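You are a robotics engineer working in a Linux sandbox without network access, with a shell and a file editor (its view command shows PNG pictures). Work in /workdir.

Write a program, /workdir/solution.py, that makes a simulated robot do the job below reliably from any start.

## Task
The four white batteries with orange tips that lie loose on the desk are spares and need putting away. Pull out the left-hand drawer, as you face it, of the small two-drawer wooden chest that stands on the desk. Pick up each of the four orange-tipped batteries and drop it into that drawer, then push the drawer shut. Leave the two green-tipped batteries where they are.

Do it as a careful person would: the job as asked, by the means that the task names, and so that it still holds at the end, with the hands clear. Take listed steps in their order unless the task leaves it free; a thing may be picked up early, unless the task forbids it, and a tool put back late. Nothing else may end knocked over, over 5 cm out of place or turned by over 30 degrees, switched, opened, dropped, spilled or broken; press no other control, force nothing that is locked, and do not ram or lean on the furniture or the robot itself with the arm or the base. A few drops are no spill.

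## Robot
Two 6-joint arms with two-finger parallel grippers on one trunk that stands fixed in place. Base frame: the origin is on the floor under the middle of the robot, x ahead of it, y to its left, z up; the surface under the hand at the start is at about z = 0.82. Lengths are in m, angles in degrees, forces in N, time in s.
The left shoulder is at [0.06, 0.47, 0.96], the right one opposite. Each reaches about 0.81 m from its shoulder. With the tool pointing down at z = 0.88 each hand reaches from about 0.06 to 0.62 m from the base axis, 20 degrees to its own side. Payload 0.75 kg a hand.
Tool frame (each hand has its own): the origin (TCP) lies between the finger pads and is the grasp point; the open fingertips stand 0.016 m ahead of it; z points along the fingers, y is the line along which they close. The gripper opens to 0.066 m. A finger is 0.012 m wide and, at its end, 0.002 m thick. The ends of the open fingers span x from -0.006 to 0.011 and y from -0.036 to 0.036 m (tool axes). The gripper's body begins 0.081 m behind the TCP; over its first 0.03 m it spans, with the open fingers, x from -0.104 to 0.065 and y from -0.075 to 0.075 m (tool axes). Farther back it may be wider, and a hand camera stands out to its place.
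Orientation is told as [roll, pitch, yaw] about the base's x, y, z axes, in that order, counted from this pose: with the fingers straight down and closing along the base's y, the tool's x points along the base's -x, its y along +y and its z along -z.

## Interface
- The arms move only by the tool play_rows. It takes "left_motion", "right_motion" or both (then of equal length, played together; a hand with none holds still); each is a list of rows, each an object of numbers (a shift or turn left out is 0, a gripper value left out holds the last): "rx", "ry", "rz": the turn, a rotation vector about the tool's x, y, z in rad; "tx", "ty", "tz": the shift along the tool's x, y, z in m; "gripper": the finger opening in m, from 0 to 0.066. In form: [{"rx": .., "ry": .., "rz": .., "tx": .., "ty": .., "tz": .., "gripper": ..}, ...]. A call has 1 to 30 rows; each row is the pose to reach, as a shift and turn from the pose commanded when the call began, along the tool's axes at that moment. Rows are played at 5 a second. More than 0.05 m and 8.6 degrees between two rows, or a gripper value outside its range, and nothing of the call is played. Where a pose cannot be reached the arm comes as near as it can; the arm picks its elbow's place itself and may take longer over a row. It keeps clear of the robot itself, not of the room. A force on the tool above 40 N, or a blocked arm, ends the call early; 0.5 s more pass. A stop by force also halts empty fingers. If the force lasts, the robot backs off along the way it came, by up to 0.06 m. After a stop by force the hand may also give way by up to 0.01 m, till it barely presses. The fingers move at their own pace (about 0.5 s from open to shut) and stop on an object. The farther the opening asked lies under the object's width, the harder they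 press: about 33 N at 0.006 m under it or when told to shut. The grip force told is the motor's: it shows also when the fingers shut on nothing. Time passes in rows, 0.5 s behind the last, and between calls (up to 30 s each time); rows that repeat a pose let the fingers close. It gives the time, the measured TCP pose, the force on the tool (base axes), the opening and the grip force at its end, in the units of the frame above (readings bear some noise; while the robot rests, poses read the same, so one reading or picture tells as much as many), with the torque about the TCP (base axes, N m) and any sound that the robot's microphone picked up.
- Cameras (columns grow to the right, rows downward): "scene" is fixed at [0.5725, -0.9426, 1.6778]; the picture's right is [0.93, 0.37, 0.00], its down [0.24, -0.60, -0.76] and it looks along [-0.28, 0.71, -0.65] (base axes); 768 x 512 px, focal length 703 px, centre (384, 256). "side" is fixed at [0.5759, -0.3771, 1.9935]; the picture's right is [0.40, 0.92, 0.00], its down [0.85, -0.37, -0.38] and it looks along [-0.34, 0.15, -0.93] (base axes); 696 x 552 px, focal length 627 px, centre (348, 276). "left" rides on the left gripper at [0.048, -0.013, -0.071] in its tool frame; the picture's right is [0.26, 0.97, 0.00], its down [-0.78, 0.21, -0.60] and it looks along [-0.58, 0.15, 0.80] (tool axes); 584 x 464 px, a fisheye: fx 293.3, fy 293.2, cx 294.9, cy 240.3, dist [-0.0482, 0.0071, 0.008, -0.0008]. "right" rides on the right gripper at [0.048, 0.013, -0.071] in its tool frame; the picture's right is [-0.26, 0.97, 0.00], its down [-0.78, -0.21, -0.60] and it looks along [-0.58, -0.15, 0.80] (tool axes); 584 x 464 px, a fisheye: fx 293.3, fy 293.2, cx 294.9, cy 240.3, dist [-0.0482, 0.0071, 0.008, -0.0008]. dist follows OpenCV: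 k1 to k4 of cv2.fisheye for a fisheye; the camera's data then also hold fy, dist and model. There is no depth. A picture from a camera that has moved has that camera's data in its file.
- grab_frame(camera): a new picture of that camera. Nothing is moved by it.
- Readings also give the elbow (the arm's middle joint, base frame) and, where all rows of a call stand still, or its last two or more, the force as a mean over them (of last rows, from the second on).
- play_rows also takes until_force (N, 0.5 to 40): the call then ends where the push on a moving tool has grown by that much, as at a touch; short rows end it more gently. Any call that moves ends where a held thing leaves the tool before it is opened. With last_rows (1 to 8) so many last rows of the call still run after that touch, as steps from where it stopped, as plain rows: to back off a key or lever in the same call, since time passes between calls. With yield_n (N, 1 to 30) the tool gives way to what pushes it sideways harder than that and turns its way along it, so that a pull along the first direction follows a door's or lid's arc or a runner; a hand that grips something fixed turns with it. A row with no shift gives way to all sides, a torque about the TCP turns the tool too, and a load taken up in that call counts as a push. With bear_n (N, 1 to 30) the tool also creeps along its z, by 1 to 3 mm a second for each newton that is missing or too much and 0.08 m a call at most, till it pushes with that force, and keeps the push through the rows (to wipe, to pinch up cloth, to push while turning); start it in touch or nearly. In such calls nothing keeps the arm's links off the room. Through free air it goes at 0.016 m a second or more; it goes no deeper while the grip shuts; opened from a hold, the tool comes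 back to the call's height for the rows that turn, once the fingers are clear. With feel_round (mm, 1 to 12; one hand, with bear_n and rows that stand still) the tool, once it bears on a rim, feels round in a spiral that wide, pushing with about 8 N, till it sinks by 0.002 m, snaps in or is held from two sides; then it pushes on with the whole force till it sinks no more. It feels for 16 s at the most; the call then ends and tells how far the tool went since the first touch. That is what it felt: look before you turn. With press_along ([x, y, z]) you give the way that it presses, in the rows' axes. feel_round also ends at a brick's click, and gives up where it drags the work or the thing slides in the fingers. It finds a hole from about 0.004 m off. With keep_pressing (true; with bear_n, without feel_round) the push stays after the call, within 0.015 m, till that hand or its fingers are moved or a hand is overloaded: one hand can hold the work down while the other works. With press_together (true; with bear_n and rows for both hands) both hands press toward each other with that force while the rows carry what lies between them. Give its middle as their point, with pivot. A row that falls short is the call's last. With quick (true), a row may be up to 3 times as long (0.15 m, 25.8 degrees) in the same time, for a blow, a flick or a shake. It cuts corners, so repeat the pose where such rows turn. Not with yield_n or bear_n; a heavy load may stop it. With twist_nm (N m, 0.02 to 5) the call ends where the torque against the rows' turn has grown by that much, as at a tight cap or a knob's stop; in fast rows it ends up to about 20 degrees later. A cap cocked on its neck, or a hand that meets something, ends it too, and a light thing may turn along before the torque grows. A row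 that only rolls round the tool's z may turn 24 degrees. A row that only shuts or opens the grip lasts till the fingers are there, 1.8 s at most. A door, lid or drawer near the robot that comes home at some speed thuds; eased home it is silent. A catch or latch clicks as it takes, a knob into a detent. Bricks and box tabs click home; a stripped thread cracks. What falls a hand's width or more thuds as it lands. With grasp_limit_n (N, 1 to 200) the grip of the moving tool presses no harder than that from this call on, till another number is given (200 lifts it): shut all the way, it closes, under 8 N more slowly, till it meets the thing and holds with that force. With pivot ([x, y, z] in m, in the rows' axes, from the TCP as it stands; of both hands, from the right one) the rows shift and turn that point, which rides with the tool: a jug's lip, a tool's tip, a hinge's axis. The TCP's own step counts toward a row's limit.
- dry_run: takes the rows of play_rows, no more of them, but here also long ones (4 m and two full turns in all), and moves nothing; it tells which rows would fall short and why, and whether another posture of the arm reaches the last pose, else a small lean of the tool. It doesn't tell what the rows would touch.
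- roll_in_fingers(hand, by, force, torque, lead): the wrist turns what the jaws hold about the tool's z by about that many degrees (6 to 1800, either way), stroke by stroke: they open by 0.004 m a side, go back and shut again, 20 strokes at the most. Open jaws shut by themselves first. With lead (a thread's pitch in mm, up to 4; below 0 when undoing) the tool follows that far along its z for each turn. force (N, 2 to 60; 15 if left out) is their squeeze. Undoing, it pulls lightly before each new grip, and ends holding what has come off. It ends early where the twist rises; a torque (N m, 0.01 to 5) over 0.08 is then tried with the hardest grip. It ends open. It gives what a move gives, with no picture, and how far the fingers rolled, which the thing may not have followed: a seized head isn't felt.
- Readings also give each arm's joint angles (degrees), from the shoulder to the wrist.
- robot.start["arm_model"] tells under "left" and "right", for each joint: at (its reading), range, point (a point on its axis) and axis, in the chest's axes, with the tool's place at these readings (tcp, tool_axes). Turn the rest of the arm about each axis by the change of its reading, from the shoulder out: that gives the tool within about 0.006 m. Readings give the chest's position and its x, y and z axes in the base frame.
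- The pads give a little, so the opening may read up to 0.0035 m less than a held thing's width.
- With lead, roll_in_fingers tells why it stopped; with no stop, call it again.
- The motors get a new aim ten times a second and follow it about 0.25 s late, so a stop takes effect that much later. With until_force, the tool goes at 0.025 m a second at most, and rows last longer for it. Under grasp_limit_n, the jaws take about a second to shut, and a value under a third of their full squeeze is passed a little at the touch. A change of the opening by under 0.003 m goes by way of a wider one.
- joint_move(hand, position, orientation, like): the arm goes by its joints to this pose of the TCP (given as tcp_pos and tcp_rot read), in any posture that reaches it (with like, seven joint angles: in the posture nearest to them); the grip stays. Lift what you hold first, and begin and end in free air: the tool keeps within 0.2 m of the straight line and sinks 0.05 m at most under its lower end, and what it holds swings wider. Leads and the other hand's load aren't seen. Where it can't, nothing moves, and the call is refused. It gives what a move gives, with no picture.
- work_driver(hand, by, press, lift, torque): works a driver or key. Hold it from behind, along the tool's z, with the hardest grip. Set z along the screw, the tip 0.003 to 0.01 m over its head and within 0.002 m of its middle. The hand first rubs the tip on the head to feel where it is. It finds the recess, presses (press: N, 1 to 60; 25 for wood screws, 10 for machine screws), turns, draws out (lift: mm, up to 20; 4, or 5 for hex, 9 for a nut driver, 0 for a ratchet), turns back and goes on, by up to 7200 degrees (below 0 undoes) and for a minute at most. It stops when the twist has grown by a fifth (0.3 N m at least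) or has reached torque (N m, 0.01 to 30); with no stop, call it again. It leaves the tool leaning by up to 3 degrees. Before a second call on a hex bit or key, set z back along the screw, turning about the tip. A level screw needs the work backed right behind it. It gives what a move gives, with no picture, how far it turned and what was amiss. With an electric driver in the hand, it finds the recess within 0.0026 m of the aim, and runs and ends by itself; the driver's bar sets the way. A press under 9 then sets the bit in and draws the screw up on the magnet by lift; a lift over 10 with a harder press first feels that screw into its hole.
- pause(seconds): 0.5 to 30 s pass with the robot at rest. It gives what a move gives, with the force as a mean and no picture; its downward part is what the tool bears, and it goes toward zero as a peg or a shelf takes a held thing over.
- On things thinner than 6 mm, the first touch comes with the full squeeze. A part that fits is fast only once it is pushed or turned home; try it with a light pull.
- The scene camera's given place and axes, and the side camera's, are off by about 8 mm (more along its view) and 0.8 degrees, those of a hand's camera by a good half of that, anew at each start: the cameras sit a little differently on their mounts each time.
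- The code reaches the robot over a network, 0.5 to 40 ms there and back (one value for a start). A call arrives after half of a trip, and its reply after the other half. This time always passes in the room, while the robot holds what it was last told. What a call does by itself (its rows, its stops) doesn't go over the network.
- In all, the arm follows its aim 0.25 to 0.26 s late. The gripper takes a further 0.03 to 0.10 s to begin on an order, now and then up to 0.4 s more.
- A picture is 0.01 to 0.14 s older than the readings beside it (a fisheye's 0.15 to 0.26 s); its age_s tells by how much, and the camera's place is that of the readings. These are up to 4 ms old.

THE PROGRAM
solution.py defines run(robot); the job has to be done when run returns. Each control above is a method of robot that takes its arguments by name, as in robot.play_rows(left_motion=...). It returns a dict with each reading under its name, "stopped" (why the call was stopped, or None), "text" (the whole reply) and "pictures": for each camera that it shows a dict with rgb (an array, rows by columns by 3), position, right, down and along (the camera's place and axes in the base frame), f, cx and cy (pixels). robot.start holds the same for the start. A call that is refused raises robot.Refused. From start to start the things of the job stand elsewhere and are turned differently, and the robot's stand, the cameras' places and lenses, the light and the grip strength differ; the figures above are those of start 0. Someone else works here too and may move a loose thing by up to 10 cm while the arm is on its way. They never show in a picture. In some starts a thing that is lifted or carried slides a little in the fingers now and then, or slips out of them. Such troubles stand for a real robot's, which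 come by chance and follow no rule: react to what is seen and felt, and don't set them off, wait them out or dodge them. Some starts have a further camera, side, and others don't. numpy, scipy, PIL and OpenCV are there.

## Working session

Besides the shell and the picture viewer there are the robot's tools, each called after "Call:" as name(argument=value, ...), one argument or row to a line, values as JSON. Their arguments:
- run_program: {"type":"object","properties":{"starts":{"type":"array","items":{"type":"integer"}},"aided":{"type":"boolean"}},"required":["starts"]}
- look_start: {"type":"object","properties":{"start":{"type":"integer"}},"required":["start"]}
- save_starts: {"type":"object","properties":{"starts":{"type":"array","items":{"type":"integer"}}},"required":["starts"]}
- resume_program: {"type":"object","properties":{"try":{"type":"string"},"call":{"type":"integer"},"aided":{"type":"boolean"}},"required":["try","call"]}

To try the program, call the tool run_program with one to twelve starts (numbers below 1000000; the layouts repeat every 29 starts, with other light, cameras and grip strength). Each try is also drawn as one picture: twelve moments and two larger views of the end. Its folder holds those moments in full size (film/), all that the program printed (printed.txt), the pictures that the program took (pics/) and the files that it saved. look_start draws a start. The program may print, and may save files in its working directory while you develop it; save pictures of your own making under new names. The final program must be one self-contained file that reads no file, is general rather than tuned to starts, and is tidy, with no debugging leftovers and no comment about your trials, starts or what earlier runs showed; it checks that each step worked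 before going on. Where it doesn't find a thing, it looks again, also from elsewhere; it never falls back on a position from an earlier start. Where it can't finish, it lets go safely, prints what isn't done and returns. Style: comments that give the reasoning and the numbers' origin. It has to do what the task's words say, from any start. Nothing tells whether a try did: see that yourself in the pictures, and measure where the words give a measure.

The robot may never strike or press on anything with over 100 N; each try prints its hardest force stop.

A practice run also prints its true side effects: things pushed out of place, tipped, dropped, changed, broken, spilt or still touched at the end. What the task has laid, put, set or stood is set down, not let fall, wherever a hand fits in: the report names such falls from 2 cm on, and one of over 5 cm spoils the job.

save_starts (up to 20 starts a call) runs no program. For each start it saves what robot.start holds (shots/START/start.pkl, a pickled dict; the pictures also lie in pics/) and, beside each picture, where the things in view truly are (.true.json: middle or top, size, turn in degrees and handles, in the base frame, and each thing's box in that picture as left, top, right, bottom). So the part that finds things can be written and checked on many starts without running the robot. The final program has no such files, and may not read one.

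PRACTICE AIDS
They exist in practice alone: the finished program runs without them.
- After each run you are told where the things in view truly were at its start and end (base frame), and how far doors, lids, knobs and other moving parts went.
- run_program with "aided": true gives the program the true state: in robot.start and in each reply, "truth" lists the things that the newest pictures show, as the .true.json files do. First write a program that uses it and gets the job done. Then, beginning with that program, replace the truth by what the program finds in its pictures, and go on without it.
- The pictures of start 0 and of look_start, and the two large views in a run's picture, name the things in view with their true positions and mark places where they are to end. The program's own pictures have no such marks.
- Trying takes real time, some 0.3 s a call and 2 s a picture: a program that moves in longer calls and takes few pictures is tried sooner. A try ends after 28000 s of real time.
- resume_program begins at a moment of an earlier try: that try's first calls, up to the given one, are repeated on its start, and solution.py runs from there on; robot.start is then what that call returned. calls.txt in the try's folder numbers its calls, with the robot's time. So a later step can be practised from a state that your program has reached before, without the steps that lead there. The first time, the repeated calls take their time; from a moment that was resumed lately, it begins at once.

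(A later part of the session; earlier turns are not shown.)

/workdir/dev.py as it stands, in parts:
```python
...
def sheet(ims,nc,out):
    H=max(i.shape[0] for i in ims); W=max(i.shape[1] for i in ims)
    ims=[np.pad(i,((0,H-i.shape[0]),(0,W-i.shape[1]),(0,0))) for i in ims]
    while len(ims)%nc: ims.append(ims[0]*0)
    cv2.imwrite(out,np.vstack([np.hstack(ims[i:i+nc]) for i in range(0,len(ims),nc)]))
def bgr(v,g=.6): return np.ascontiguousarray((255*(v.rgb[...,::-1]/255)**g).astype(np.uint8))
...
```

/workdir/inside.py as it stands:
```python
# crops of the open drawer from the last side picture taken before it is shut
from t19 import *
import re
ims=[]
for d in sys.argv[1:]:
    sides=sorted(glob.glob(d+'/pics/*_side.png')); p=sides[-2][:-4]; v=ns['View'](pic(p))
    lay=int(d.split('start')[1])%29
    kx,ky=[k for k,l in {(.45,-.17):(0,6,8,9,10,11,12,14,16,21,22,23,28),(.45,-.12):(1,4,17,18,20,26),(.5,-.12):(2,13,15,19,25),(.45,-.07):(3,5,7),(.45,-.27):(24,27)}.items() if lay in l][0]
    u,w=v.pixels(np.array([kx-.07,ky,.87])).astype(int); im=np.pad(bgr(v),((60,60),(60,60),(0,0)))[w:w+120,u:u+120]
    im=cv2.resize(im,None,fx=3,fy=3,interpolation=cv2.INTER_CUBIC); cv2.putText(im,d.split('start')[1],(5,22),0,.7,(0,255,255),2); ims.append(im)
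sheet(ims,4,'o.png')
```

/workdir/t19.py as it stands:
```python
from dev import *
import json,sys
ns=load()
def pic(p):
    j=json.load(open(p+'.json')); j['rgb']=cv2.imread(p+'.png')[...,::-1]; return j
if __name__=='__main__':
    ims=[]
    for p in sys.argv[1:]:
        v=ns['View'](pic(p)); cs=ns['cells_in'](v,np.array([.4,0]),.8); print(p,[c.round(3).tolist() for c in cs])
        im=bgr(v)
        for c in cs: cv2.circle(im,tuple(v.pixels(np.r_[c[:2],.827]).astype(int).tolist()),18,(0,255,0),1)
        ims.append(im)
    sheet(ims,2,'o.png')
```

```bash
cd /workdir; python3 inside.py runs/027_* runs/028_*; python3 - <<'EOF'
from dev import *
a=cv2.imread('o.png'); tiles=[a[r*360:(r+1)*360,c*360:(c+1)*360] for r in range(4) for c in range(4)][:13]
sheet([cv2.resize(t,None,fx=.8,fy=.8,interpolation=cv2.INTER_AREA) for t in tiles],5,'inside.png')
ims=[]
for d in sorted(glob.glob('runs/02[78]_*')):
    im=cv2.imread(sorted(glob.glob(d+'/pics/*_side.png'))[-1]); im=bgr(type('V',(),{'rgb':im[...,::-1].astype(float)}))
    im=cv2.resize(im,None,fx=.45,fy=.45,interpolation=cv2.INTER_AREA); cv2.putText(im,d.split('start')[1],(5,18),0,.55,(0,255,255),2); ims.append(im)
sheet(ims,5,'ends.png')
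EOF
cat runs/02[4-8]_*/printed.txt | wc -c; md5sum solution.py runs/02[4-8]_*/solution.py | cut -c1-32 | sort | uniq -c; grep -c "debug\|pickle" solution.py
```

```text
0
     26 6b2f115342e0e68a71618117a3e33275
0
```

View /workdir/inside.png

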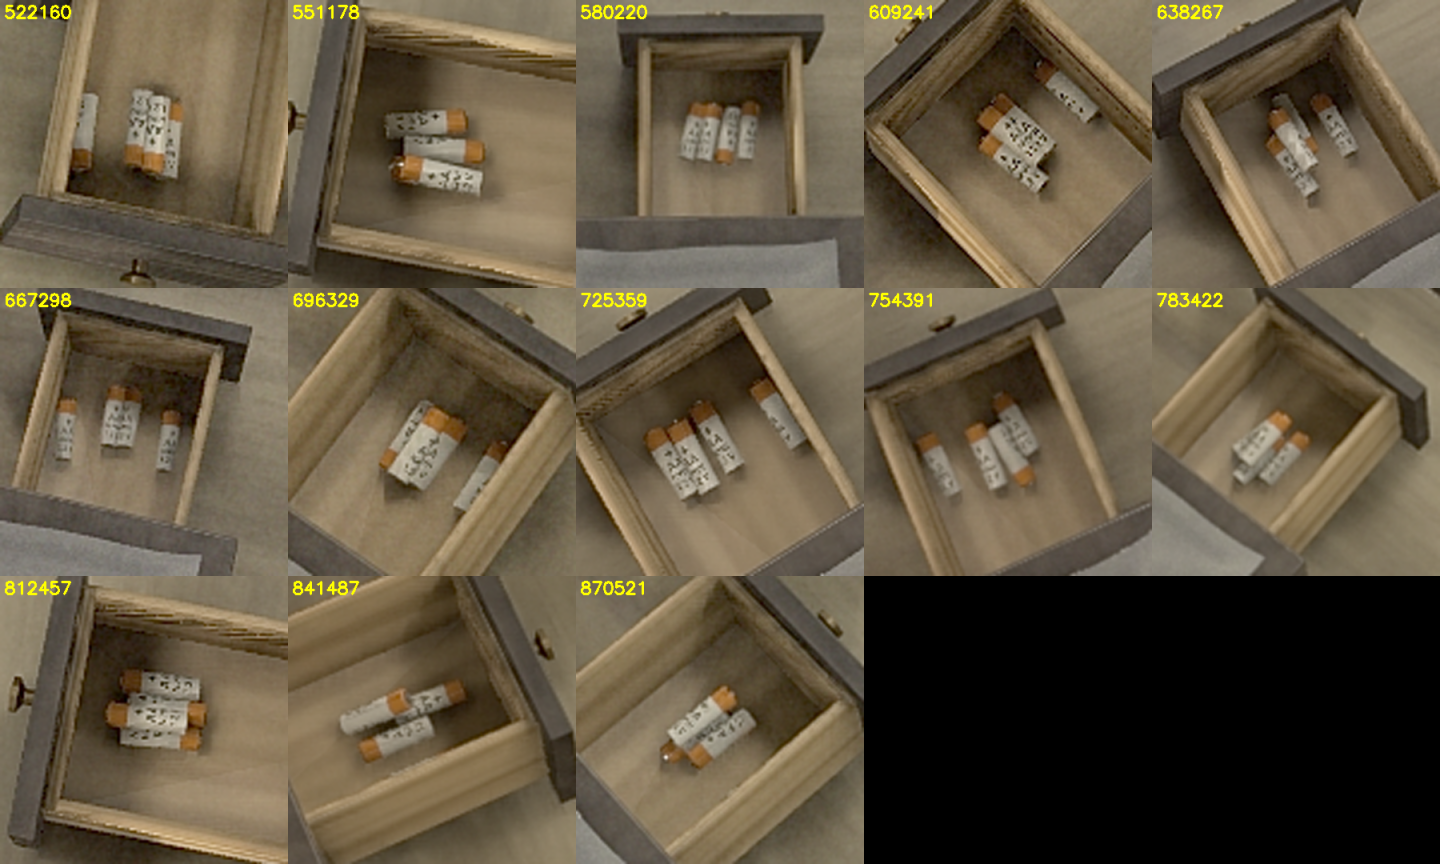

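View /workdir/ends.png

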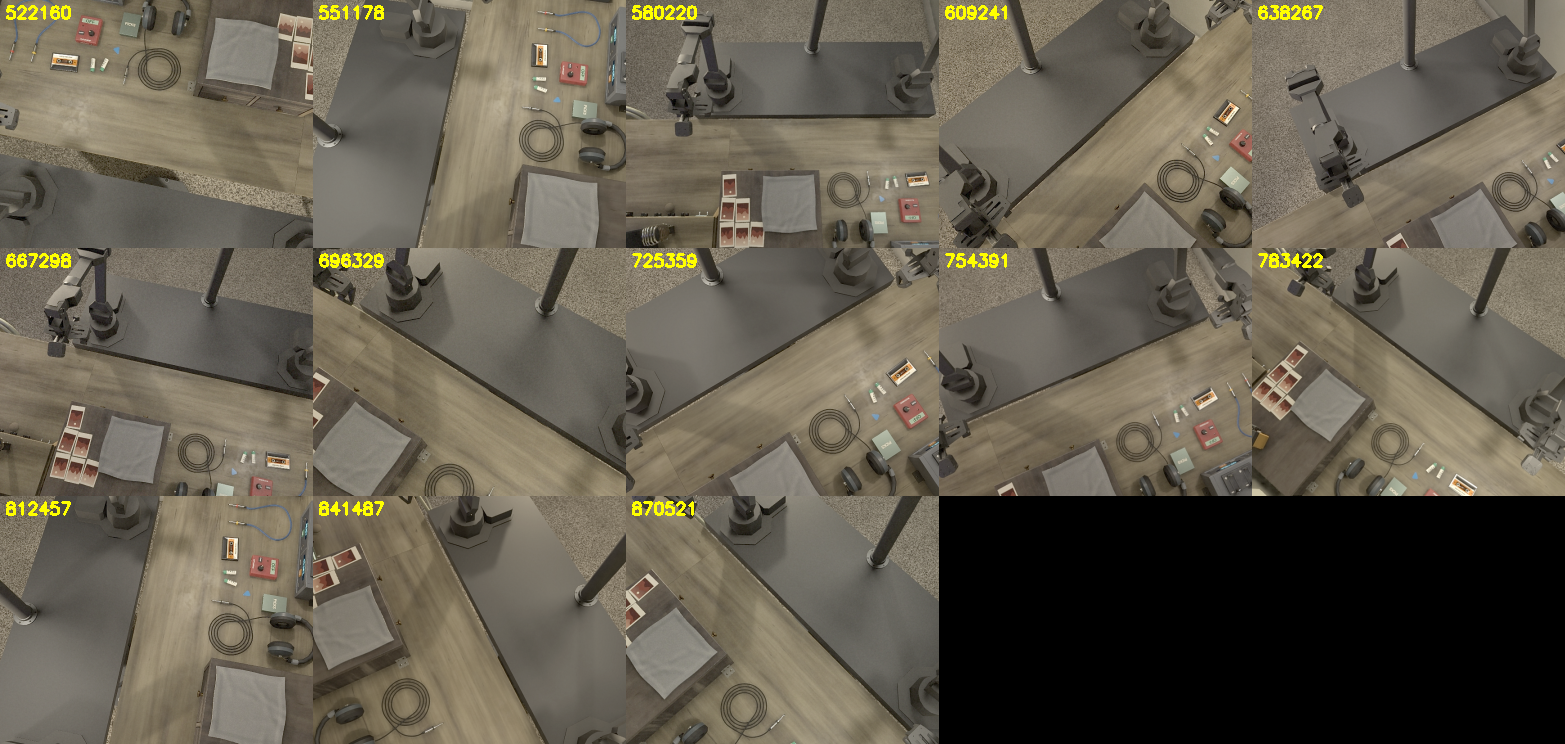

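```bash
cd /workdir; sed -e 's/\*_side.png/*_scene.png/' inside.py > inside2.py; python3 inside2.py runs/*_start551178 runs/*_start783422 runs/*_start841487 runs/*_start870521 runs/*_start348346 runs/*_start203181 runs/*_start145142 runs/*_start609241; for s in 551178 783422 841487 870521 348346 203181 145142; do grep -c '0\.026' runs/*_start$s/calls.txt; done; head -c 700 runs/028_start841487/calls.txt
```

```text
0
0
0
0
0
0
0
1 3.2 s play_rows
2 5.3 s play_rows
3 5.4 s grab_frame
4 7.7 s play_rows
5 7.7 s grab_frame
6 12.9 s play_rows
7 12.9 s grab_frame
8 14.4 s play_rows
9 14.4 s grab_frame
10 15.5 s play_rows
11 19.0 s play_rows
12 20.5 s play_rows
13 21.3 s play_rows
14 22.8 s play_rows
15 26.8 s play_rows
16 28.1 s play_rows
17 29.4 s play_rows
18 30.6 s play_rows
19 36.3 s play_rows
20 36.3 s grab_frame
21 38.1 s play_rows
22 38.1 s grab_frame
23 39.6 s play_rows
24 39.6 s grab_frame
25 43.3 s play_rows
26 47.3 s play_rows
27 47.3 s grab_frame
28 49.3 s play_rows
29 49.3 s grab_frame
30 50.3 s play_rows
31 50.3 s grab_frame
32 51.5 s play_rows
33 52.4 s play_rows
34 56.4 s play_rows
35 57.9 s play_rows
36 5
```

View /workdir/o.png

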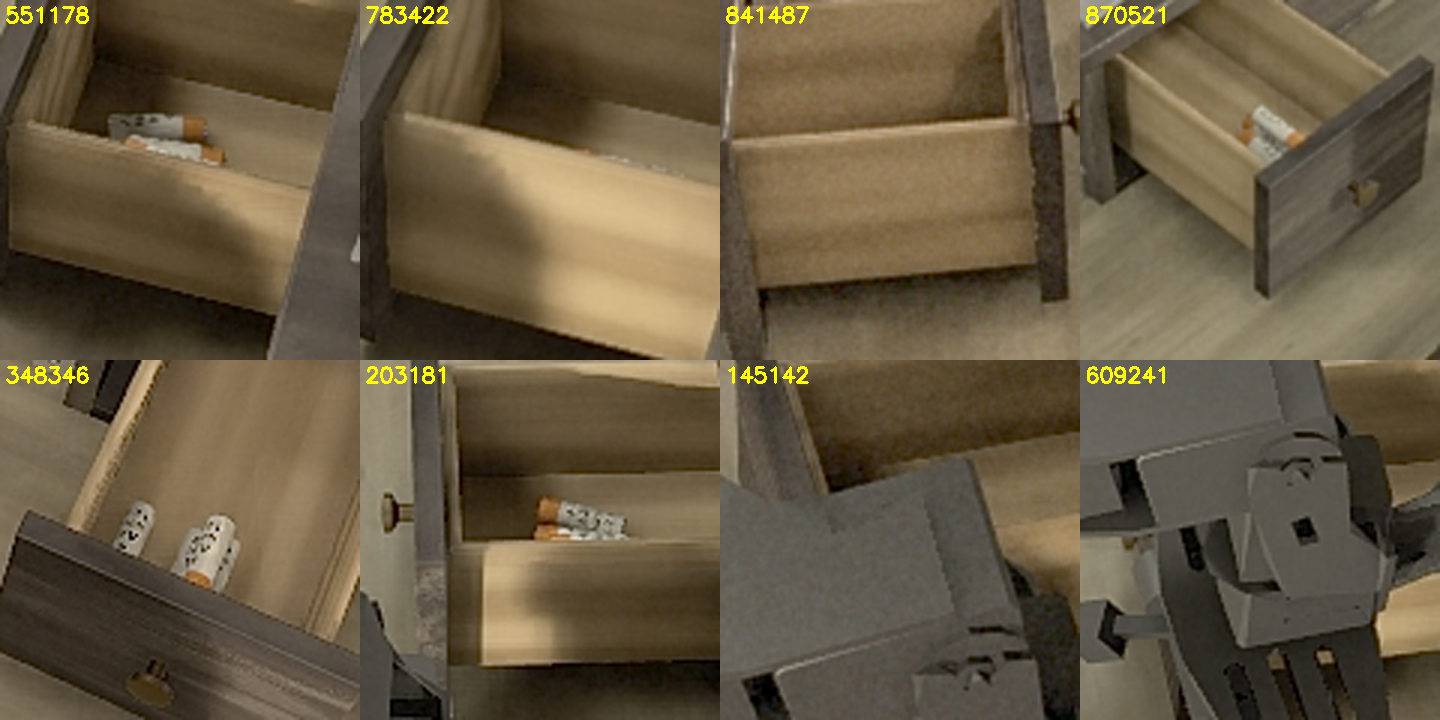

